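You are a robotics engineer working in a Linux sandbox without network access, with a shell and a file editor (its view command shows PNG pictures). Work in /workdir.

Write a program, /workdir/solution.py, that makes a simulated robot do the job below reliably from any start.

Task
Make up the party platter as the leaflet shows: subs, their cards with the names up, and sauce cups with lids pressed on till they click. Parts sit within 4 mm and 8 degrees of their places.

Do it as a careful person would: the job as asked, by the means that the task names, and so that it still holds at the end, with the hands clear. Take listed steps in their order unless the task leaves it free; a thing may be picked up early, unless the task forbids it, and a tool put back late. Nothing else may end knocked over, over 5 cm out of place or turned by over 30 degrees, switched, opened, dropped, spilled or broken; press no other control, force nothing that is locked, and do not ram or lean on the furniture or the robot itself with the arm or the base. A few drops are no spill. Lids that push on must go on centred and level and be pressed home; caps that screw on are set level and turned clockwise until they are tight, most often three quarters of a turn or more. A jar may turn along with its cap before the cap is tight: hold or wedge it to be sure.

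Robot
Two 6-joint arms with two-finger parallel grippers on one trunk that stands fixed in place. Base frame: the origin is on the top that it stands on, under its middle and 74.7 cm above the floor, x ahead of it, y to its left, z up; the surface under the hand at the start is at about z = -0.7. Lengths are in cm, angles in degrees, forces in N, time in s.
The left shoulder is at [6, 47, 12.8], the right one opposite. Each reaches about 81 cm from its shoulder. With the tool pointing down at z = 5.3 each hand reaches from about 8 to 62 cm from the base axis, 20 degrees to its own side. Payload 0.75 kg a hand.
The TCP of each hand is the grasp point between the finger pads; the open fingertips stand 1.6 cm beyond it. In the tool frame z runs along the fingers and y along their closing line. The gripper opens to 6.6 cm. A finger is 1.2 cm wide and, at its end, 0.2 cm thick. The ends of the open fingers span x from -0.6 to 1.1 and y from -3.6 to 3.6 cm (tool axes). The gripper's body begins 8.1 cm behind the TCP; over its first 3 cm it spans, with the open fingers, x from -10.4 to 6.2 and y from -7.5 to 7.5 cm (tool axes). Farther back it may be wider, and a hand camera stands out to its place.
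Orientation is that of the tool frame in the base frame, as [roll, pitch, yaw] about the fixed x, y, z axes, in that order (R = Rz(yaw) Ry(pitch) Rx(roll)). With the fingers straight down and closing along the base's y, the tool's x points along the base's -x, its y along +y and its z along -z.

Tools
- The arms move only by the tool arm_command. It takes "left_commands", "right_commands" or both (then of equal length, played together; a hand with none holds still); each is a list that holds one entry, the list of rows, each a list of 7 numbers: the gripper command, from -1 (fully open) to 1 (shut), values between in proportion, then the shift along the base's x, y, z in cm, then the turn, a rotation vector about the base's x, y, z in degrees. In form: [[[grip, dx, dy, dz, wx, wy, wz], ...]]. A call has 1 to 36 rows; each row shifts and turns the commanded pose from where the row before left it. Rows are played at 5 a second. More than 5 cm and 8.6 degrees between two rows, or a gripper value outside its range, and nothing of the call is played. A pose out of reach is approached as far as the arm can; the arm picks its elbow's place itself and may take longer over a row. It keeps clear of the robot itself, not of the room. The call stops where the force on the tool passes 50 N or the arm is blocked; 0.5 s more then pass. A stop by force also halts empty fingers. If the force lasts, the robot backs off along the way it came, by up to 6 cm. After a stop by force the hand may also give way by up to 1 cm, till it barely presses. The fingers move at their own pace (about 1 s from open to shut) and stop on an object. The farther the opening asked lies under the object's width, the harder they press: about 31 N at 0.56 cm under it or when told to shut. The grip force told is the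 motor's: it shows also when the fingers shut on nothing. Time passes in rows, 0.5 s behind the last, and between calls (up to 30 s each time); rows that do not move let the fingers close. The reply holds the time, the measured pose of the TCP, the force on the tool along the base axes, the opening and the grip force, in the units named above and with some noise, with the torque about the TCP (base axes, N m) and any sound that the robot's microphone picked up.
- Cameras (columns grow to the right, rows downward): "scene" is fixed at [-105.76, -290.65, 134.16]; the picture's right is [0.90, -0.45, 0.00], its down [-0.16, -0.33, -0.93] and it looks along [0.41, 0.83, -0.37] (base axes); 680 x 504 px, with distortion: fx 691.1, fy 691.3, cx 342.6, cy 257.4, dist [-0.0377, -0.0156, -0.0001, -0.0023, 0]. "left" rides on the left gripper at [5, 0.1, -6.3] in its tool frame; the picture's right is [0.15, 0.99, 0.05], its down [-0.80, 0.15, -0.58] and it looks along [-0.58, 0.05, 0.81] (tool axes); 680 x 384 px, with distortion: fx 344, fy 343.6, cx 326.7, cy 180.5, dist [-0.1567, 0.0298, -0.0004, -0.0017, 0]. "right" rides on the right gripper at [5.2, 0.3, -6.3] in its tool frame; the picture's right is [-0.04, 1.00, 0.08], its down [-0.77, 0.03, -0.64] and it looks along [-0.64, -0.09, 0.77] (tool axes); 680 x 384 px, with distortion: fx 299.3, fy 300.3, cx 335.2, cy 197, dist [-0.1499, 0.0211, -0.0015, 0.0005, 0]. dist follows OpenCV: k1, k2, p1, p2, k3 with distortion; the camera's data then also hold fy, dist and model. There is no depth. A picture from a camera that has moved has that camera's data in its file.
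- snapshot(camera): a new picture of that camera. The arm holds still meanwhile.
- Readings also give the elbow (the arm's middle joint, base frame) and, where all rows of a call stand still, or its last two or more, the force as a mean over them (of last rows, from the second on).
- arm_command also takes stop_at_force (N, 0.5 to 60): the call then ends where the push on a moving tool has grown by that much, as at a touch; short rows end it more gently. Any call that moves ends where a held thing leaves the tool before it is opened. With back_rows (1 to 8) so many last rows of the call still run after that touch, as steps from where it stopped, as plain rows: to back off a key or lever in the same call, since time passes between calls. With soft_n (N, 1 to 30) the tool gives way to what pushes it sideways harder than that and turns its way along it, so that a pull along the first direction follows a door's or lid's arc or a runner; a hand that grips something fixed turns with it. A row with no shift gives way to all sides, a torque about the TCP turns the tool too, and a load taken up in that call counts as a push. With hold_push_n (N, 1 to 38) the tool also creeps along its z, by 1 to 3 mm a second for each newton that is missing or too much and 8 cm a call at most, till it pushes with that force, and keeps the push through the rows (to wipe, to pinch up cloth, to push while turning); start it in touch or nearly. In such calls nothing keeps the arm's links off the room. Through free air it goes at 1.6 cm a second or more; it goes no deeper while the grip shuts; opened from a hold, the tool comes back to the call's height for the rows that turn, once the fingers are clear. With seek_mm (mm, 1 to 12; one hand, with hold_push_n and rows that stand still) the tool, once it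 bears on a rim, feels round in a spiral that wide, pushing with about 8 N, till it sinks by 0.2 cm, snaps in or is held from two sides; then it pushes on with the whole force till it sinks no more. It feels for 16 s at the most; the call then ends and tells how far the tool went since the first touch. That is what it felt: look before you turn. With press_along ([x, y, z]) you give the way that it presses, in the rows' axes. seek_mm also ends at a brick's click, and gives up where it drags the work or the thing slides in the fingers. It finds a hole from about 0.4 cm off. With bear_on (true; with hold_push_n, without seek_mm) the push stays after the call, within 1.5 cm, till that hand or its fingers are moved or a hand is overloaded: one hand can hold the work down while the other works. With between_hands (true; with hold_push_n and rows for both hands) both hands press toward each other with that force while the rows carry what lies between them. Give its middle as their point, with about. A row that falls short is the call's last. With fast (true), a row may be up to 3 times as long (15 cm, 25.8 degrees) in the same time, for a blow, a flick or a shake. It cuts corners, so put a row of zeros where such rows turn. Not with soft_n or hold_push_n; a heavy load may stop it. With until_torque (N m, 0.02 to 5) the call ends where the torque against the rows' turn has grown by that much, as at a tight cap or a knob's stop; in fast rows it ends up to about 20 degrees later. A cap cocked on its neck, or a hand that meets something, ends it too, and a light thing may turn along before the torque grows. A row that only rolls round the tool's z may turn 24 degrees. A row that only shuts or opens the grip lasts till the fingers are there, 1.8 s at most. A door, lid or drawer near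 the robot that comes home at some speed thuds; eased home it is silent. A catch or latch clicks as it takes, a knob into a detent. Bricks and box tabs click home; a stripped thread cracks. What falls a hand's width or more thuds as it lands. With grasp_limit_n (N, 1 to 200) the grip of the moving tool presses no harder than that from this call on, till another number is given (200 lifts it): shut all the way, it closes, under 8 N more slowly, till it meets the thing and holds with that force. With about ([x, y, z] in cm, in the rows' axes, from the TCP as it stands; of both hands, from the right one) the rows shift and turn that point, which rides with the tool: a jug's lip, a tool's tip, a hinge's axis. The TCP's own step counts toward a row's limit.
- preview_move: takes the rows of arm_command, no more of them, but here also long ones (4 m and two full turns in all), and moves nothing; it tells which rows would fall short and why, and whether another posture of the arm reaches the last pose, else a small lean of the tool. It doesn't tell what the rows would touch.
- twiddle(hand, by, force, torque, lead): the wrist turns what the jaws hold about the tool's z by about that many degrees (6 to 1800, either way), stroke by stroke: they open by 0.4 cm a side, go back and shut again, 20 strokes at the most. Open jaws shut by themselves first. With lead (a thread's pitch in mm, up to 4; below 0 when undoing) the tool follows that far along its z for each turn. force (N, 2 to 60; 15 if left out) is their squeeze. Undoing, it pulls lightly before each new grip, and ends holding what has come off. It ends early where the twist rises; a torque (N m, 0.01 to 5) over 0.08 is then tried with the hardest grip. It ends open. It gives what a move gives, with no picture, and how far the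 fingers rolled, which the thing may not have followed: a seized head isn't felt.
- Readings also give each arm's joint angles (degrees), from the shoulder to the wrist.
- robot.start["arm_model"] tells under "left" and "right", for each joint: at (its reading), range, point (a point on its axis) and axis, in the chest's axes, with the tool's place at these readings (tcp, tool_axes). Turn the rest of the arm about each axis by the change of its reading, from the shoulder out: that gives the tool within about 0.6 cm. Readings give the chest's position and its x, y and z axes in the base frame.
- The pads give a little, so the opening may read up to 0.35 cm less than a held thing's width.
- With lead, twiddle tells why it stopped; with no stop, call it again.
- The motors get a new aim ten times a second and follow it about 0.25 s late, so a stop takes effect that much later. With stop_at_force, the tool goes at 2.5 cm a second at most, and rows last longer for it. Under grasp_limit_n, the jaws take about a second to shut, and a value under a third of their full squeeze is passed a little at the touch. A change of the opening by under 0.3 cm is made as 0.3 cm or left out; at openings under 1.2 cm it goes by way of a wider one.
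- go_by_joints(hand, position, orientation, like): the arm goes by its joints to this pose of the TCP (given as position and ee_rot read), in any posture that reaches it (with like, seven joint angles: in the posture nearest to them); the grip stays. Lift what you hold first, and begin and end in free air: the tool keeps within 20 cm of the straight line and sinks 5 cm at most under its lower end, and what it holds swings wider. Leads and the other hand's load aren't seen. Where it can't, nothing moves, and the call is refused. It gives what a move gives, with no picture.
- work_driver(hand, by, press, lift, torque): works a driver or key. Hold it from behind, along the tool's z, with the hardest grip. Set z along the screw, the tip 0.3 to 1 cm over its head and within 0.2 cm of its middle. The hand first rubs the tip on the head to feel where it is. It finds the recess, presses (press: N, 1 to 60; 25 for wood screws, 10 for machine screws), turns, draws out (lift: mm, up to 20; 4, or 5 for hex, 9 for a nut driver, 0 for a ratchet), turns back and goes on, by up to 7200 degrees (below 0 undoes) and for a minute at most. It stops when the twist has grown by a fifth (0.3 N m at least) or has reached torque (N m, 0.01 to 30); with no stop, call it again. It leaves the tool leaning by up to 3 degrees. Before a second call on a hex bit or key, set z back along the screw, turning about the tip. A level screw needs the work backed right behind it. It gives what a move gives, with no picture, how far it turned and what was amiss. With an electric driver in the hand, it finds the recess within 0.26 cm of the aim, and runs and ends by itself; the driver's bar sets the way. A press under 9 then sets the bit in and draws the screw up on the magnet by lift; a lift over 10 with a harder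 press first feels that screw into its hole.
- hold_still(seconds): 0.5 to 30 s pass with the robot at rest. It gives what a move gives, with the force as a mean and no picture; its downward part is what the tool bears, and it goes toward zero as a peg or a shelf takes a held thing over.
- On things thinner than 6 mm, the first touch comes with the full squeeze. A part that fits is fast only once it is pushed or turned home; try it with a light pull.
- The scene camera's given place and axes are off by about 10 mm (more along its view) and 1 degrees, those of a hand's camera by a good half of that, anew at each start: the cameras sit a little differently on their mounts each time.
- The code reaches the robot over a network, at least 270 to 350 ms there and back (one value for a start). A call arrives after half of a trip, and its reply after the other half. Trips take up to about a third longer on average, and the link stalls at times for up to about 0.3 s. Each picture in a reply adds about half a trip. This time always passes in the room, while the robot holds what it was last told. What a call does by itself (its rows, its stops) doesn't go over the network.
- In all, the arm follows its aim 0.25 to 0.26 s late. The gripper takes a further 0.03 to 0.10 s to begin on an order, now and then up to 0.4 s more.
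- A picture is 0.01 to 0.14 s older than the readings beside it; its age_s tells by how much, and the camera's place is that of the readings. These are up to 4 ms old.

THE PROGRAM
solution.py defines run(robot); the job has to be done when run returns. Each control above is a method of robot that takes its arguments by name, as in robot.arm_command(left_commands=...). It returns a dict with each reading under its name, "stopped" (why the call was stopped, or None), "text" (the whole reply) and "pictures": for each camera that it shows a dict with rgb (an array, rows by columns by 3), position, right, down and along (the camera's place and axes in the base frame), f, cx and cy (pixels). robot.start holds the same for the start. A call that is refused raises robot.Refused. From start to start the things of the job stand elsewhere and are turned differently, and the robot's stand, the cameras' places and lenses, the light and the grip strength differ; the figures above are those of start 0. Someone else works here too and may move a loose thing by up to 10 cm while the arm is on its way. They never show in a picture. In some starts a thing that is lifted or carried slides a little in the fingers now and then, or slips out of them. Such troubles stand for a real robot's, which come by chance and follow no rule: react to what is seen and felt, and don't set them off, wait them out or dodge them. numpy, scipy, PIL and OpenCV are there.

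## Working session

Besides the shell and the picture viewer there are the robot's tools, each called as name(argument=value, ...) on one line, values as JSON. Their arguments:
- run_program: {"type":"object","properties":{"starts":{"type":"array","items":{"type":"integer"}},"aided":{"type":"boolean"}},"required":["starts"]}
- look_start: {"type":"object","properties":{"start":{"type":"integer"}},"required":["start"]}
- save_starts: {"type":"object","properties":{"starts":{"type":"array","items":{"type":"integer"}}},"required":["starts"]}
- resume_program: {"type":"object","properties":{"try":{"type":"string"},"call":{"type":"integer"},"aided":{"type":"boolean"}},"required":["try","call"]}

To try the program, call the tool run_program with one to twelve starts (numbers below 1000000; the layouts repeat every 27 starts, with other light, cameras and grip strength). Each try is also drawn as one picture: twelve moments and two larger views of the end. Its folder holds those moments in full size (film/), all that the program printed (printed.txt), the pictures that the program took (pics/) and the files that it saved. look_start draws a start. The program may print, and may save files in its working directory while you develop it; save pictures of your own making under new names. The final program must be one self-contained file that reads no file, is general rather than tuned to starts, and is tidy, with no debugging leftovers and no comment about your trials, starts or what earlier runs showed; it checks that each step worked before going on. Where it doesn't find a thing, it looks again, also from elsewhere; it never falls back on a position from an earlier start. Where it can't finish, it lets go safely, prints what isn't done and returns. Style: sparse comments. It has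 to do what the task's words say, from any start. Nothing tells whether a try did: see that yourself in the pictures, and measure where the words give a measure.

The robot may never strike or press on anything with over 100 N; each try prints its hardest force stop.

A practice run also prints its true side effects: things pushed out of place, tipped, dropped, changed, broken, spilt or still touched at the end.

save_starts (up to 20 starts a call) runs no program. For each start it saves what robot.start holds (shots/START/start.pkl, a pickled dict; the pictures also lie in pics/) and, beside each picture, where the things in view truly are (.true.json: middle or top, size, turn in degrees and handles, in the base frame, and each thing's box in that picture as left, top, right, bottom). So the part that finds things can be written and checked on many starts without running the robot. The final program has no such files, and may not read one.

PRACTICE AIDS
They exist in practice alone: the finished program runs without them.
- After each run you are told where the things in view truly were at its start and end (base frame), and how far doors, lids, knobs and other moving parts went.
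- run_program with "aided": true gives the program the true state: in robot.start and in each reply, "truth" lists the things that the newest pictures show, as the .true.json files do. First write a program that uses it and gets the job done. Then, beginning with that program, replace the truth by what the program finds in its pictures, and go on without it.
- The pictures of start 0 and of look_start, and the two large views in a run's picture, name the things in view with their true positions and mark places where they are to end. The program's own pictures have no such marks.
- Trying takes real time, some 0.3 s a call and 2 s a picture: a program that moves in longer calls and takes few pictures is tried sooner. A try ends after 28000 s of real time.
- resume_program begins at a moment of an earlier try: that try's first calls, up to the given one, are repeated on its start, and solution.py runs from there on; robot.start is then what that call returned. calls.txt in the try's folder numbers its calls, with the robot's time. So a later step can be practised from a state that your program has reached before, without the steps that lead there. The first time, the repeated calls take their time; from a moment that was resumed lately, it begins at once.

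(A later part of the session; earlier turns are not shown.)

```bash
cd /workdir && cat src/g_survey.py src/i_job.py
```

```text
# ---------------------------------------------------------------- getting to know the table

class Survey(Planner):
    """Looks the table over, calibrates both arms on the platter and finds the parts."""

    WANTED = [(Sub, f, 2) for f in FLAVOURS] + [(Card, f, 1) for f in FLAVOURS] + [(Cup, None, 4), (Lid, None, 4)]
    ROUND = ((-5, 18, 21, -35, -25), (0, 27, 24, -65, -15), (0, 42, 22, -50, -12), (0, 44, 22, 0, -8), (22, 44, 22, 0, -8),
             (24, 28, 23, 0, -22), (12, 15, 21, 0, -28), (42, 15, 21, 0, -28), (72, 15, 21, 0, -28), (95, 22, 22, 0, -22),
             (72, 28, 23, 0, -22), (48, 28, 23, 0, -22), (45, 42, 22, 0, -12), (70, 40, 22, 0, -12))
    ANGLES = ((0, 25, 0, 26), (-45, 20, -10, 21), (-85, 0, 15, 24), (-10, -8, 20, 27),
              (15, 0, -20, 20), (50, 15, 10, 25), (90, -5, -15, 21), (130, -15, -10, 24))

    def __init__(self, robot):
        super().__init__(robot)
        self.views, self.sights, self.fingers = [], [], {name: [] for name in HANDS}

    def look_from(self, arm, T):
        with suppress(Blocked):
            arm.follow(arm.arc(arm.T, T))
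        self.views.append(arm.look())
        return self.views[-1]

    def swing_back(self, arm):
        with suppress(Blocked):
            arm.follow(arm.arc(arm.T, arm.spot(*self.PARK)))

    def adjust(self):
        calibrate(self.arms, self.platter, self.sights, self.fingers)
        for view in self.views:
            self.arms[HANDS.index(view.hand)].locate(view)

    def count(self, arm):
        return sum(view.hand == arm.name for view, _, _ in self.sights)

    def sight(self, arm, view):
        fit = self.platter.lock(view, self.platter.T, tries=4) if self.count(arm) else self.platter.search(view)
        if fit.hits > 100 and fit.share > 0.85:
            if not self.sights:
                self.platter.T = pose(fit.T[:3, 3], rot_z(bearing(fit.T[:3, 0])))
            fit.T = inv(view.T) @ fit.T
            self.sights.append((view, fit, self.platter.scale))
            self.adjust()

    def study_platter(self, arm):
        earlier = [view for view in self.views if view.hand == arm.name]
        for farther in (0, 4):
            for yaw, pitch, roll, distance in self.ANGLES:
                centre = self.platter.T[:3, 3]
                R = downward(bearing(centre - arm.kin.shoulder) - arm.side * yaw, pitch, -arm.side * roll)
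                T = arm.drawn_in(arm.aimed_at(centre, distance + farther, R), 2.5)
                T[0, 3], T[2, 3] = min(T[0, 3], 42), max(T[2, 3], 14)
                if arm.reaches(T):
                    self.sight(arm, self.look_from(arm, T))
            if self.count(arm) >= 5:
                break
        else:
            raise Failure(f"the {arm.name} hand can't make out the platter")
        for view in earlier:
            if view.sees(apply(self.platter.T, Platter.HOLLOWS.points)).mean() > 0.3:
                self.sight(arm, view)
        x, y, _ = self.platter.T[:3, 3]
        self.look_from(arm, arm.drawn_in(pose((min(x + 4, 44), y + arm.side * 5, 20), downward(0, 22)), 2))
        self.swing_back(arm)

    def get_bearings(self):
        for arm in self.arms:
            arm.glide(arm.drawn_in(shifted(arm.T, max(24 - arm.T[2, 3], 0) * UP)))
            for arm.asked, out in ((2.5, 30), (4.5, 26), (OPEN, 22)):
                self.look_from(arm, arm.spot(5, out, 22, 0, -20))
            self.fingers[arm.name] = measure_mount(arm, self.views[-3:])
        self.adjust()
        for arm in self.arms:
            for spot in self.ROUND:
                self.look_from(arm, arm.spot(*spot))
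            if arm is self.arms[0]:
                self.swing_back(arm)
        self.platter.T = black_oblong(self.views, self.platter.scale, self.platter.T[2, 3])
        for arm in self.arms[::-1]:
            self.study_platter(arm)
        self.leaflet = Leaflet(self.views, self.platter)
        self.fixtures = self.robot_solids() + [self.leaflet.solid()]
        self.board = find_board(self.views, self.platter, self.leaflet)

    def on_table(self, point):
        near = min(np.hypot(*(point - arm.kin.shoulder)[:2]) for arm in self.arms) < 76
        return near and point[0] > -8 and not self.leaflet.hides(point)

    def search(self, kind, flavour, views, within=lambda point: True):
        return kind.search(views, self.platter.scale, self.platter.table, lambda p: self.on_table(p) and within(p), flavour)

    def look_round(self, variant):
        """New pictures of the whole table."""
        views = []
        for arm in self.arms:
            self.park(self.other(arm))
            for swing, out, z, yaw, pitch in self.ROUND:
                T = arm.spot(swing + 5 * variant, out + 3 * (-1) ** variant, z, yaw + 20 * (-1) ** variant, pitch)
                if self.strain(arm, T[None])[0] < 6:
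                    with suppress(Blocked):
                        self.travel(arm, T)
                    views.append(arm.look())
        return views

    def count_parts(self):
        found = distinct([part for kind, flavour, _ in self.WANTED for part in self.search(kind, flavour, self.views)])
        self.parts = sum(([part for part in found if isinstance(part, kind) and part.flavour == flavour][:number]
                          for kind, flavour, number in self.WANTED), [])
        self.rack = {part: part.share_of_rack() for part in self.parts if isinstance(part, Card)}
        if cups := [part for part in self.parts if isinstance(part, Cup)]:
            for cup, sauce in zip(cups, name_by_colour([cup.colour for cup in cups], SAUCES)):
                cup.flavour = sauce
        return len(self.parts) == sum(number for _, _, number in self.WANTED)

    def take_stock(self):
        for variant in (1, 2, 3):
            if self.count_parts() or variant == 3:
                break
            self.views += self.look_round(variant)

    def look_at(self, point, distance, dislike=None, arm=None):
        """A picture of the place, by the given arm or else by the one that gets there best."""
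        arm = arm or min(self.arms, key=lambda a: np.linalg.norm(point - a.kin.shoulder))
        if not self.other(arm).load:
            self.park(self.other(arm))
        arm.asked = OPEN
        with suppress(Blocked):
            self.travel(arm, self.vantage(arm, point, distance, dislike))
        return arm.look()

    def read_leaflet(self):
        plan = self.leaflet.read_plan(self.views)
        for distance, arm in itertools.product((22, 30), self.arms[::-1]):
            if not plan:
                view = self.look_at(self.leaflet.plan_at()[:3, 3], distance, lambda Ts: 4 * Ts[:, 0, 0], arm)
                plan = self.leaflet.read_plan([view])
        if not plan:
            raise Failure("the leaflet can't be read")
        return plan

    def visible(self, view, part=None):
        solids = [other.solid() for other in self.parts if other is not part and not isinstance(other, Lid)]
        if part:
            rays = np.linspace(part.solid().corners(), view.T[:3, 3], 30)
            solids = [solid for solid in solids if solid.distance(rays[1:]).min() < 0]
        return view.without([solid.corners() for solid in solids] + self.arms[view.hand == HANDS[0]].hulls())

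    def unsunk(self, model, T):
        """The model without the edges that lie down in the platter."""
        platter = self.platter.solid()
        return lambda view, eye: [(edges[platter.distance(apply(T, edges.points)) > 0.1], *rest)
                                  for edges, *rest in model(view, eye)]

    def confirm(self, part, views):
        """Whether the part shows about where it is thought to be; if so its pose is brought up to date."""
        fit, views = Fit(part.T), [self.visible(view, part) for view in views]
        for T, reaches in itertools.product(part.sways(), ((22, 14, 9, 6, 5), (9, 6, 5))):
            fit = max(fit, fit_edges(views, self.unsunk(part.model, T), T, part.PLAY, reaches), key=lambda f: f.merit)
            if fit.least_share > 0.85:
                break
        if good := fit.least_share > 0.6 and fit.hits > 20:
            part.T, part.fit = fit.T, fit
        return good

    def pick_out(self, part, views, radius):
        old = part.at[:2].copy()
        for find in distinct(self.search(type(part), part.flavour, views, lambda p: np.linalg.norm(p[:2] - old) < radius)):
            known = any(np.linalg.norm(find.at - other.at) < 3 for other in self.parts if other is not part)
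            if not known and not (isinstance(part, Cup) and np.linalg.norm(find.colour - part.colour) > 0.2):
                part.T, part.fit, part.seat = find.T, find.fit, None
                return True
        return False

    def find_again(self, part):
        point, views = np.r_[part.at[:2], self.platter.table + 2], []
        for distance in (20, 22, 25, 28):
            seen_from = np.array([view.tool[:3, 0] for view in views] + [np.zeros(3)])
            views.append(self.look_at(point, distance, lambda Ts: 2 * (Ts[:, :3, 0] @ seen_from.T).max(1) + 9 * (Ts[:, 2, 3] < 12)))
            if len(views) > 1 and self.pick_out(part, views, 22):
                return
        if not any(self.pick_out(part, self.look_round(variant), 200) for variant in (0, 1)):
            raise Failure(f"the {part} is nowhere to be seen")

    def platter_in(self, views):
        """The platter's pose as the first view has it, if it shows where expected. Ties the other views to that."""
        platter, clear, play = self.platter, [self.visible(view) for view in views], (0.7, 0.7, 0.1, 0.3, 0.3, 1.5)
        starts = [fit_edges(clear, model, platter.T, play, (24, 16, 10)).T for model in (platter.outline, platter.with_foot)]
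        T = max((fit_edges(clear, platter.with_foot, platter.T, play, (8, 6, 5), start) for start in [platter.T] + starts),
                key=lambda fit: fit.merit).T
        fits = [fit_edges([view], platter.with_foot, T, (0.1, 0.1, 0.05, 0.2, 0.2, 0.3), (6, 4, 3)) for view in clear]
        if sum(fit.hits - 0.55 * fit.tried for fit in fits) < 8:
            return None
        poses = [fit.T if fit.share > 0.6 else T for fit in fits]
        for view, seen in zip(views[1:], poses[1:]):
            view.T = poses[0] @ inv(seen) @ view.T
        return poses[0]

    def move_platter(self, T):
        self.platter.T = pose((*T[:2, 3], self.platter.T[2, 3]), rot_z(bearing(T[:3, 0])))
        for part in self.parts:
            if part.seat is not None:
                part.T = self.platter.T @ part.seat

    def find_platter_again(self):
        arms = [arm for arm in self.arms if not arm.load]
        self.platter.loads = [type(part)(part.seat, part.scale).solid() for part in self.parts if part.seat is not None]
        for distance, way, arm in itertools.product((25, 31), (0, 70, -70), arms):
            view = self.look_at(self.platter.T[:3, 3], distance, lambda Ts: Ts[:, :3, 0] @ heading(way), arm)
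            old = self.platter.T
            for guess in (lambda: old, lambda: self.platter.lock(view, old).T, lambda: self.platter.search(view).T):
                self.move_platter(guess())
                if (T := self.platter_in([view])) is not None:
                    return self.move_platter(T)
            self.move_platter(old)
        raise Failure("the platter can't be found again")


# ---------------------------------------------------------------- the job

class Place:
    """Where a part belongs, in the platter's frame. A lid's place follows its cup's."""

    def __init__(self, kind, flavour, point, scale, under=None):
        self.kind, self.flavour, self.scale, self.under, self.part = kind, flavour, scale, under, None
        self.depth = (kind.HALF[2] if under else Platter.DEPTH) * scale
        self.bed = pose(np.multiply(point, scale) + (kind.HALF[2] * scale - self.depth) * UP)

    def __str__(self):
        return f"lid of the {self.under}" if self.under else f"{self.flavour} {self.kind.__name__.lower()}"

    @property
    def T(self):
        if not self.under:
            return self.bed
        cup = self.under.part
        return pose((*cup.seat[:2, 3], self.under.bed[2, 3] + cup.half[2]))

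    def holds(self, seat):
        foot = (self.depth / 2 - self.kind.HALF[2] * self.scale) * UP
        off = apply(seat, foot) - apply(self.T, foot)
        turned = abs(wrap(bearing(seat[:3, 0]), 180)) if issubclass(self.kind, Coloured) else 0
        return np.hypot(*off[:2]) < self.kind.LEEWAY and abs(off[2]) < 0.45 and max(turned, angle_between(seat[:3, 2], UP)) < 7


class Job(Hands):
    def __init__(self, robot):
        super().__init__(robot)
        self.steps = []

    def prepare(self):
        self.get_bearings()
        self.take_stock()
        (columns, sauces), scale = self.read_leaflet(), self.platter.scale
        subs = [[Place(Sub, f, point, scale) for point in Platter.POCKETS[columns.index(f)]] for f in FLAVOURS]
        cards = [Place(Card, f, Platter.SLOTS[columns.index(f)], scale) for f in FLAVOURS]
        cups = [Place(Cup, f, Platter.WELLS[sauces.index(f)], scale) for f in SAUCES]
        self.steps = subs + [cards] + [[cup] for cup in cups] + [[Place(Lid, None, (0, 0, 0), scale, cup)] for cup in cups]

    def best_leg(self, place):
        spare = [p for p in self.parts if isinstance(p, place.kind) and p.flavour == place.flavour and p.seat is None]
        if not spare:
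            raise Failure(f"no {place} was found")
        return min((self.route(part, self.platter.T @ place.T) for part in spare), key=lambda leg: leg.cost)

    def seated(self, part, place, views):
        """Whether the views show the part in the place; if so it counts as put there."""
        platter = self.platter_in(views)
        if platter is None or not self.confirm(part, views) or not place.holds(inv(platter) @ part.T):
            return False
        place.part, part.seat = part, inv(platter) @ part.T
        self.move_platter(platter)
        return True

    def make_leg(self, leg, place):
        arm, part, before = leg.arm, leg.part, leg.part.T
        side_view = self.look_at(part.at, 15, lambda Ts: 3 * (Ts[:, :3, 1] @ (before @ leg.grasp)[:3, 1]) ** 2, arm)
        if not self.confirm(part, [side_view]):
            return self.find_again(part)
        if not place.under and self.platter.solid().distance(part.at) < 3 and self.seated(part, place, [side_view]):
            return
        if isinstance(part, Round):
            part.T = pose(part.at, before)
        leg = self.route(part, self.platter.T @ place.T)
        if leg.cost > 200:
            raise Mishap(f"there is no way to take the {part}")
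        arm, leg.arm.asked = leg.arm, part.opening
        self.park(self.other(arm))
        self.pick(arm, part, leg.grasp, side_view)
        if leg.stop is None:
            arm = self.hand_over(arm, self.platter.T @ place.T)
        elif not leg.last:
            return self.set_aside(arm, leg.stop)
        self.deliver(arm, place)

    def deliver(self, arm, place):
        part, arm.clicked = arm.load, False
        (self.slot_in if isinstance(part, Card) else self.set_in)(arm, place)
        if place.under:
            if not self.press(arm, part):
                raise Mishap(f"the {place} didn't click")
            place.part, part.seat = part, place.T
        else:
            part.T = self.turned_like(part, self.platter.T @ place.T)
            if not self.seated(part, place, [arm.look(), self.other(arm).look()]):
                raise Mishap(f"the {part} doesn't sit right")

    def let_go(self, arm):
        """Sets down whatever the hand holds, as nearly upright as it can."""
        if arm.holding:
            part, options = arm.load, []
            righting = turn_between(part.T[:3, 2], UP) if isinstance(part, Round) else part.turn_onto(UP)
            spots = np.array([pose(spot) for spot in self.free_spots(part)])
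            for share, yaw in itertools.product((1, 0.8, 0.6, 0.4, 0.2, 0), range(0, 360, 30)):
                R = rot_z(yaw) @ turn(share * righting)
                height = -((part.solid().corners() - part.at) @ R[2]).min()
                Ts = spots @ pose(height * UP, R @ part.T[:3, :3]) @ inv(arm.hold)
                options += zip(self.strain(arm, Ts, part) + (1 - share) * np.linalg.norm(righting) / 3, Ts)
            cost, T = min(options, key=lambda option: option[0])
            if cost < 60:
                self.park(self.other(arm))
                self.travel(arm, shifted(T, 1.5 * UP))
                self.lower(arm, T)
        if arm.load:
            self.release(arm)
        elif arm.asked == 0:
            arm.jaws(min(arm.width + 2.5, OPEN))

    def advance(self, place):
        for arm in self.arms:
            if part := arm.load:
                arm.jaws(0, part.SQUEEZE)
            if part and not arm.holding:
                arm.load, part.SQUEEZE = None, max(part.SQUEEZE, 5.2)
                if not self.other(arm).load:
                    self.find_again(part)
            elif not isinstance(part, Card):
                self.let_go(arm)
        for arm in self.arms:
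            if arm.load:
                goal = self.platter.T @ place.T
                return self.deliver(arm if self.way_to_put(arm, goal)[1] < 15 else self.hand_over(arm, goal), place)
        self.make_leg(self.best_leg(place), place)

    def fill(self, place):
        for _ in range(12):
            try:
                self.advance(place)
            except Mishap as mishap:
                print(f"Trying again: {mishap}")
                self.failed_at += [arm.T for arm in self.arms]
            if place.part:
                return self.failed_at.clear()
        raise Failure(f"the {place} couldn't be put in place")

    def work(self):
        for step in self.steps:
            while empty := [place for place in step if not place.part]:
                self.fill(max(empty, key=lambda place: self.best_leg(place).cost))

    def review(self):
        """Looks the full platter over and puts right what has shifted. Gives the lids that don't show."""
        views, doubtful = [self.look_at(self.platter.T[:3, 3], 24, None, arm) for arm in self.arms], []
        for place in sum(self.steps, []):
            part = place.part
            closer = (self.look_at(part.at, distance) for distance in (15, 19))
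            for view in itertools.chain(best_views(views, part.at, 2), closer):
                part.T = self.platter.T @ part.seat
                if isinstance(part, Cup) or self.seated(part, place, [view]):
                    break
            else:
                if place.under:
                    doubtful.append(place)
                else:
                    place.part = part.seat = None
                    self.fill(place)
        return doubtful

    def withdraw(self):
        for arm, step in itertools.product(self.arms * 2, (self.let_go, self.park)):
            with suppress(Mishap):
                step(arm)


def run(robot):
    job = Job(robot)
    try:
        job.prepare()
        job.work()
        for place in job.review():
            print(f"The {place} clicked, but doesn't show in its place.")
    except (Failure, Mishap) as trouble:
        print(f"Stopping: {trouble}")
    job.withdraw()
    undone = [str(place) for place in sum(job.steps, []) if not place.part] if job.steps else ["everything"]
    print("Not done: " + ", ".join(undone) if undone else "The platter is made up.")
```

```bash
cd /workdir && cat src/h_hands.py src/x_harness.py
```

```text
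# ---------------------------------------------------------------- handling

class Hands(Survey):
    """Picks parts up and puts them down, looking before each move that has to be exact."""

    def close_on(self, arm, part, grasp, side_view):
        """From the standoff: looks, goes in and grips."""
        arm.settle(backed(part.T @ grasp, part.STANDOFF), 0.15, 1)
        before = part.T
        if not self.confirm(part, [arm.look(), side_view]):
            raise Mishap(f"the {part} isn't between the fingers")
        if isinstance(part, Round):
            part.T = pose(part.at, before)
        T = part.T @ grasp
        if not arm.reaches(T, 0.3, 2.0):
            raise Mishap(f"the {part} lies out of reach")
        arm.glide(backed(T, part.STANDOFF - 0.5), 0.5)
        arm.settle(backed(T, part.STANDOFF - 0.5))
        arm.glide(T, 0.5, free=False, rest=2)
        if (inv(arm.T) @ T)[2, 3] > 0.45:
            raise Mishap(f"the fingers don't get round the {part}")
        arm.jaws(0, part.SQUEEZE)
        width = 2 * np.abs(grasp[:3, 1]) @ part.half if isinstance(part, Coloured) else 2 * part.half[0]
        if not 0.7 * width - 0.12 < arm.width < width + 0.55:
            raise Mishap(f"the {part} wasn't gripped")
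        part.T = moved(part.T, np.r_[0, 0, 0, part.turn_onto(arm.T[:3, 1]) / 2])
        arm.load, arm.hold = part, inv(arm.T) @ part.T
        arm.hold[1, 3] = 0

    def pick(self, arm, part, grasp, side_view):
        self.travel(arm, backed(part.T @ grasp, part.STANDOFF))
        self.close_on(arm, part, grasp, side_view)
        part.seat = None
        arm.glide(shifted(arm.T, 2.5 * UP), 0.7)

    def release(self, arm):
        part, arm.load = arm.load, None
        arm.jaws(min(2 * part.half[1] + 1.1, OPEN))
        if arm.width < arm.asked - 0.3:
            # Fingers that press outwards would take along what stops them.
            arm.jaws(arm.width - 0.3)
        arm.glide(backed(arm.T, part.STANDOFF), 0.8)
        arm.jaws(part.opening)

    def way_to_put(self, arm, target):
        """The best pose of the hand that has its load at the target, and its cost."""
        Ts = target @ arm.load.turns() @ inv(arm.hold)
        costs = self.strain(arm, Ts, arm.load, arm.load.opening - 1, spare=0.4)
        return Ts[costs.argmin()], costs.min()

    def carry(self, arm, target, above):
        T, cost = self.way_to_put(arm, target)
        if cost > 60:
            raise Mishap(f"the {arm.load} can't be put down as it is held")
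        T = shifted(T, above * UP)
        if np.linalg.norm(difference(T, arm.T) / np.repeat([5, 20], 3)) > 1:
            self.park(self.other(arm))
        self.travel(arm, T)
        arm.settle(T, 0.15, 1)

    @staticmethod
    def turned_like(part, target):
        Ts = target @ part.turns()
        return Ts[np.sum(Ts[:, :3, :3] * part.T[:3, :3], (1, 2)).argmax()]

    def check_hold(self, arm, views):
        """Sees how the load sits in the fingers, which it may have slid or swung in."""
        part, tool = arm.load, views[0].tool
        spread = (0.3, 0.3, 0.3, 3, 3, 0.01 if isinstance(part, Round) else 3)
        best, views = Fit(tool @ arm.hold), [self.visible(view, part) for view in views]
        model = self.unsunk(part.model_in_grip(arm.hold[1, :3], arm.width), part.T)
        pads = pose(TIP * [1, 1, 0] + np.clip(arm.hold[2, 3] - part.half[2] / 2, 0, 1.4) * UP)
        for swing, drop in itertools.product((0, 12, -12, 24, -24, 36, -36, 50, -50), (0, 0.5, 1.0, -0.5)):
            T = shifted(tool @ pads @ pose(R=rot_y(swing)) @ inv(pads) @ arm.hold, -drop * UP)
            fit = fit_edges(views, model, T, spread, (16, 10, 6, 5))
            best = fit if fit.merit > 1.1 * best.merit else best
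            if best.least_share > 0.72:
                break
        if best.share < 0.45:
            raise Mishap(f"the {part} doesn't show in the hand")
        part.T, arm.hold = best.T, inv(tool) @ best.T

    @staticmethod
    def lower(arm, T, step=0.25):
        arm.glide(T, step, free=False, rest=2)
        return arm.T[2, 3] - T[2, 3] < 0.42

    def set_aside(self, arm, stop):
        self.carry(arm, stop, 1.5)
        self.check_hold(arm, [arm.look(), self.watch(self.other(arm), arm.load)])
        T = self.turned_like(arm.load, stop) @ inv(arm.hold)
        arm.glide(shifted(T, 0.6 * UP), 0.5)
        self.lower(arm, T)
        self.release(arm)

    def watch(self, arm, part):
        """A look at what the other hand holds and at the platter, across that hand's own view."""
        holder, platter = self.other(arm), self.platter
        own = unit((holder.T @ holder.mount)[:3, 3] - part.at)
        solids = holder.solids() + [p.solid() for p in self.parts if 0 < np.linalg.norm(p.at - part.at) < 22]
        landmarks = apply(platter.T, np.r_[Platter.RIM.points[::40], Platter.WELLS * 2] * platter.scale)

        def in_sight(cameras, marks):
            back = cameras[:, None, :3, 3] - marks
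            rays = marks + back * np.linspace(0.08, 0.8, 12)[:, None, None, None]
            free = np.min([solid.distance(rays).min(0) for solid in solids], 0) > 0
            return np.mean(free & arm.open_view.clear(-back @ cameras[:, :3, :3]), 1)

        def dislike(Ts):
            cameras = Ts @ arm.mount
            way = unit(cameras[:, :3, 3] - part.at)
            return 3 * (way @ own) ** 2 - part.BROADSIDE * np.abs(way @ part.T[:3, 1]) \
                - 7 * in_sight(cameras, part.solid().corners()[::3]) + 6 * np.exp(-5 * in_sight(cameras, landmarks))

        return self.look_at(part.at, 19, dislike, arm)

    def hover(self, arm, place):
        """Brings the load over its place and looks with both hands. Gives the platter's pose."""
        for _ in range(4):
            self.carry(arm, self.platter.T @ place.T, place.depth + 1.2)
            views, hold = [self.watch(self.other(arm), arm.load), arm.look()][::-1], arm.hold
            self.check_hold(arm, views)
            platter = self.platter_in(views)
            if platter is None:
                self.park(self.other(arm))
                self.park(arm)
                self.find_platter_again()
            elif np.linalg.norm(difference(arm.hold, hold)[3:]) < 9:
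                return platter
        raise Mishap(f"the {arm.load} can't be lined up with its place")

    def set_in(self, arm, place):
        """Lowers the load into its hollow or onto its cup, with the fingertips staying above the platter."""
        for _ in range(3):
            platter = self.hover(arm, place)
            T = self.turned_like(arm.load, platter @ place.T) @ inv(arm.hold)
            above, half_way = (shifted(T, z * UP) for z in (place.depth + 0.25, 0.45 * place.depth))
            tips = apply(T, np.vstack(list(finger_bodies(arm.width))))[:, 2].min()
            arm.glide(above, 0.3)
            arm.settle(above, 0.05, 5)
            if self.lower(arm, half_way):
                if not place.under:
                    arm.settle(half_way, 0.12, 2, free=False)
                if self.lower(arm, shifted(T, max(platter[2, 3] + 0.3 - tips, 0) * UP)):
                    return self.release(arm)
        raise Mishap(f"the {arm.load} doesn't go into its place")

    def hand_over(self, giver, goal):
        card, taker = giver.load, self.other(giver)
        Ts = np.array([pose((x, y, self.platter.table + 16), rot_z(yaw))
                       for x in (22, 28, 34) for y in (-5, 0, 5) for yaw in range(0, 360, 15)])
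        options = []
        onward = self.grip_costs(card, [goal], 1.8)[0, self.arms.index(taker)].min(1)
        for grasp, later in zip(card.grasps(), np.minimum(onward + Card.TAKING, 25 + Card.GIVING)):
            grasp = card.turns()[int(grasp[0, 2] * inv(giver.hold)[0, 2] > 0)] @ grasp
            costs = later + self.strain(giver, Ts @ inv(giver.hold)) + self.strain(taker, Ts @ grasp, card, card.opening) / 3
            options.append((costs.min(), Ts[costs.argmin()], grasp))
        cost, T, grasp = min(options, key=lambda option: option[0])
        if cost > 60:
            raise Mishap(f"the {card} can't be handed over")
        self.travel(giver, T @ inv(giver.hold))
        side_view = self.watch(taker, card)
        self.check_hold(giver, [giver.look(), side_view])
        taker.asked = card.opening
        self.travel(taker, backed(card.T @ grasp, 12))
        taker.glide(backed(card.T @ grasp, card.STANDOFF), 1.5)
        self.close_on(taker, card, grasp, side_view)
        self.release(giver)
        giver.glide(backed(giver.T, 8), 2)
        self.park(giver)
        return taker

    def peck(self, arm, target, offsets):
        """Feels for the slot with one corner of the card, then rocks the card upright and home."""
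        card = arm.load
        side = 1 if inv(arm.hold)[0, 3] > 0 else -1
        hold, (hx, _, hz), depth = arm.hold, card.half, Platter.DEPTH * card.scale
        slot = backed(self.turned_like(card, target), hz - depth)

        def at(inset, aside, height, tilt):
            corner = pose((side * (hx - inset), aside, height), rot_y(side * tilt))
            return slot @ corner @ pose((-side * hx, 0, hz)) @ inv(hold)

        def short_of(start, *stages):
            path = []
            for *end, rows in stages:
                path += [at(*key) for key in np.linspace(start, end, rows + 1)[1:]]
                start = end
            arm.follow(path, rest=2, free=False)
            return card.at[2] - (path[-1] @ hold)[2, 3]

        for y in offsets:
            over, inside = (0.6, y, 0.3, 9), (0.6, y, -0.55, 9)
            arm.glide(at(*over), 0.4)
            arm.settle(at(*over), 0.03, 2)
            if short_of(over, (*inside, 6)) < 0.28:
                rocked = short_of(inside, (-0.3, y, -0.6, 9, 5), (-0.3, y, -0.65, 0, 8)) < 0.4
                return rocked and short_of((-0.3, y, -0.65, 0), (-0.05, y, -depth, 0, 4)) < 0.35
        return False

    def slot_in(self, arm, place):
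        card = arm.load
        for spacing in (0.06, 0.09, 0.05, 0.12, 0.07) * 2:
            if self.peck(arm, self.hover(arm, place) @ place.T, spacing * np.array([0, 1, -1, 2, -2, 3, -3])):
                views = [arm.look(), self.other(arm).look()]
                platter = self.platter_in(views)
                self.check_hold(arm, views)
                if platter is not None and place.holds(inv(platter) @ card.T):
                    return self.release(arm)
            arm.glide(shifted(arm.T, 1.5 * UP), 0.5)
        raise Mishap(f"the {card} doesn't go into its slot")

    def press(self, arm, lid):
        """Pushes on the middle of the lid with shut fingertips, harder and harder till it clicks."""
        top = lid.at + lid.half[2] * UP
        R = arm.T[:3, :3]
        T = pose(top - R @ (TIP - [np.clip(5 * R[2, 0], -0.5, 0.5), 0, 0]), R)
        arm.jaws(0, 200)
        arm.glide(shifted(T, 0.4 * UP), 0.5)
        arm.settle(shifted(T, 0.4 * UP))
        arm.glide(T, 0.2, free=False)
        for force in (5, 10, 15, 21, 27, 33, 39):
            if not arm.clicked:
                arm.follow([shifted(T, -0.15 * UP)], rest=2, free=False, push=force)
        arm.follow([T, T] + arm.line(T, shifted(T, 2 * UP), 0.7))
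        arm.asked = OPEN
        return arm.clicked


import pickle, time, sys, os, traceback
class Spy:
    def __init__(s, robot):
        s.robot, s.start, s.n, s.last, s.time = robot, robot.start, 0, [], 0
        s.log, s.rows, s.seen = open('log.txt', 'w', 1), [], []
    def __getattr__(s, n):
        if n == 'Refused': return s.robot.Refused
        def f(**k):
            r = getattr(s.robot, n)(**k); s.n += 1
            s.rows += sum((b[0] for a, b in k.items() if 'commands' in a), [])
            if r.get('truth') and n == 'snapshot': s.last = r['truth']; s.seen = s.seen[-30:] + [s.last]
            s.time = r.get('time_s') or s.time
            heard = r['text'].partition('heard:')[2].partition('\n')[0]
            if r['stopped'] or heard or 'out of reach' in r['text']: print(s.n, '  !!' if r['stopped'] or 'snap' not in heard else '  ', r['stopped'], heard, 'out of reach' in r['text'] or '')
            print(s.n, n, {a: (len(b[0]), round(b[0][0][0], 2)) if 'commands' in a else b for a, b in k.items()}, r['stopped'], ' | '.join(l for l in r['text'].split('\n') if not l.startswith(('chest', 'left_elbow', 'right_elbow'))), file=s.log)
            return r
        return f

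class Pk(pickle.Pickler):
    def persistent_id(s, o):
        if isinstance(o, Spy): return 'spy'
        if isinstance(o, type) and globals().get(o.__name__) is o and o.__module__ == Spy.__module__: return o.__name__
class Unpk(pickle.Unpickler):
    def persistent_load(s, n): return s.spy if n == 'spy' else globals()[n]

def instrument(spy, job):
    spy.job = job; os.makedirs('ov', exist_ok=True); os.makedirs('ck', exist_ok=True)
    rec, moves = open('rec.pkl', 'wb'), open('moves.pkl', 'wb')
    def truth(p, T):
        kind = type(p).__name__.lower(); tp = [t for t in spy.last if 'platter' in t['name']]
        if tp and not hasattr(job, 'gauge'): job.gauge = job.platter.solid().T[:3, 3] - tp[0]['centre']
        g = getattr(job, 'gauge', 0)
        t = min((t for t in spy.last if t['name'].endswith(kind) and (kind == 'platter' or t['name'].startswith(p.flavour or ''))), key=lambda t: np.linalg.norm(t['centre'] - T[:3, 3]), default=None)
        if not t or np.linalg.norm(t['centre'] - T[:3, 3]) > 4 and kind == 'lid': return ''
        return f"| err {T[:3, 3] - g - t['centre']} yaw {wrap(bearing(T[:3, 0]) - t['yaw'], 180) * (not isinstance(p, Round)):.0f} tilt {angle_between(T[:3, 2], UP):.0f}/{t['tilt']}"
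    look0 = Arm.look
    def look(a):
        v = look0(a); v.n = spy.n; return v
    Arm.look = look
    fit0, last = fit_edges, []
    def fe(views, model, T, *a, **k):
        f = fit0(views, model, T, *a, **k); last.append((views, model, T, f)); del last[:-12]; return f
    globals()['fit_edges'] = fe
    def fitlog(name):
        f0 = getattr(Job, name)
        def f(s, *a, **k):
            last.clear()
            try: return f0(s, *a, **k)
            finally:
                for views, model, _, fit in (last[-len(a[0]):] if name == 'platter_in' else [max(last, key=lambda l: l[3].merit)] if last else []):
                    T = last[0][2]; p = job.platter if name == 'platter_in' else getattr(a[0], 'load', a[0])
                    print(spy.n, '   ', name, p if isinstance(p, Part) else '', views[0].hand[0], len(last), fit.hits, round(fit.share, 2), difference(fit.T, T), truth(p, fit.T @ pose(-0.89 * p.scale * UP) if p is job.platter else fit.T))
                    for v in views:
                        im = np.ascontiguousarray(v.rgb[..., ::-1])
                        for TT, col in ((T, (255, 0, 255)), (fit.T, (255, 255, 0))):
                            for e, *_ in model(v, apply(inv(TT), v.T[:3, 3])):
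                                P = apply(TT, e.points)
                                for q in v.project(P)[v.sees(P)]: cv2.circle(im, tuple(np.round(q * 8).astype(int)), 9, col, -1, cv2.LINE_AA, 3)
                        cv2.imwrite(f'ov/{v.n:04d}_{name}.jpg', im)
                    Pk(rec).dump(dict(name=name, n=spy.n, part=p, T0=T, fit=fit, truth=spy.last, gauge=getattr(job, 'gauge', 0), platter=job.platter, parts=job.parts,
                                      views=[{k: (cv2.imencode('.png', x)[1] if k == 'free' else x) for k, x in v.__dict__.items() if k not in ('layers', 'grey', 'rgb')} for v in views])); rec.flush()
        setattr(Job, name, f)
    for name in FITS: fitlog(name)
    def say(name, fmt):
        f0 = getattr(job, name)
        def f(s, *a, **k):
            t = fmt(*a, **k)
            if t is not None: print(spy.n, name, t)
            return f0(*a, **k)
        setattr(Job, name, f)
    def leg(l, place, *_):
        keep = job.views, job.sights; job.views = job.sights = []
        with open(f'ck/{spy.n}.pkl', 'wb') as o: Pk(o).dump((job, job.steps, spy.n))
        job.views, job.sights = keep
        return f'== {place} {l.arm.name} cost {l.cost:.1f} last {l.last} at {l.part.at} lean {angle_between((l.part.T @ l.grasp)[:3, 2], -UP):.0f} t {spy.time}'
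    say('make_leg', leg)
    for name in ('find_again', 'find_platter_again', 'hand_over', 'look_round', 'set_aside'): say(name, lambda *a, **k: '')
    say('release', lambda a: f'w {a.width}')
    follow0 = Arm.follow
    def follow(a, path, rest=1, free=True, push=0.0, **k):
        q0, aim0, spy.rows = a.q, a.aim, []
        try: follow0(a, path, rest, free, push, **k)
        finally: pickle.dump(dict(n=spy.n, hand=a.name, q0=q0, aim0=aim0, want=a.motor(np.array(path)), q=a.q, aim=a.aim, rows=spy.rows, free=free, push=push, play=a.play.copy(), force=a.force, stopped=a.reply['stopped'] or 'out of reach' in a.reply['text'], load=a.load and type(a.load).__name__), moves); moves.flush()
        d = difference(a.T, path[-1])
        if not free or np.linalg.norm(d[:3]) > 0.7: print(spy.n, '      move' + ' OFF' * free, len(path), d, 'F', a.force.round(), push or '')
    Arm.follow = follow

def final(spy, job):
    seen = {}
    for t in sum(spy.seen, []):
        seen = {k: o for k, o in seen.items() if o['name'] != t['name'] or np.linalg.norm(np.subtract(o['centre'], t['centre'])) > 3}
        seen[t['name'], tuple(t['centre'])] = t
    tp = [t for t in seen.values() if 'platter' in t['name']][0]; P = inv(pose(tp['centre'], rot_z(tp['yaw']))); out = []
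    for place in sum(job.steps, []):
        bed = (place.under or place).bed[:3, 3]; nm = place.kind.__name__.lower()
        t = min((t for t in seen.values() if t['name'].endswith(nm) and t['name'].startswith(place.flavour or '')), key=lambda t: np.linalg.norm(apply(P, t['centre']) - bed), default=None)
        out.append(t and f"{nm[:2]}{np.linalg.norm((apply(P, t['centre']) - bed)[:2]) * 10:.1f}" + (f"/t{t['tilt']}" if t['tilt'] > 3 else ''))
    print('FINAL', *out)

FITS = ('confirm', 'check_hold', 'platter_in')
run0 = run
def run(robot):
    np.set_printoptions(precision=2, suppress=True, linewidth=200)
    real = sys.stdout; sys.stdout = open('out.txt', 'w', 1); spy = Spy(robot); t0 = time.time()
    prepare0, review0 = Job.prepare, Job.review
    def prepare(job):
        if not RESUME:
            pickle.dump(robot.start, open('start.pkl', 'wb')); prepare0(job)
            print('scale', round(job.platter.scale, 3), len(job.parts), 'parts')
        instrument(spy, job)
        if 'EXP' in globals(): EXP(job, spy); raise Failure('experiment over')
    def review(job):
        print(spy.n, 'review'); spy.seen = []
        return review0(job)
    def resumed(job, robot):
        u = Unpk(open(RESUME, 'rb')); u.spy = spy; old, steps, spy.n = u.load(); job.__dict__.update(old.__dict__, steps=steps)
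    Job.prepare, Job.review = prepare, review
    if RESUME: Job.__init__ = resumed
    try:
        run0(spy)
        print('DONE', spy.n, spy.time, round(time.time() - t0), round(time.process_time()))
        print(open('out.txt').read().split('\n')[-3], file=real)
        if spy.last: final(spy, spy.job)
    except Exception as e:
        traceback.print_exc(file=sys.stdout); print('FAILED', repr(e), file=real)
```

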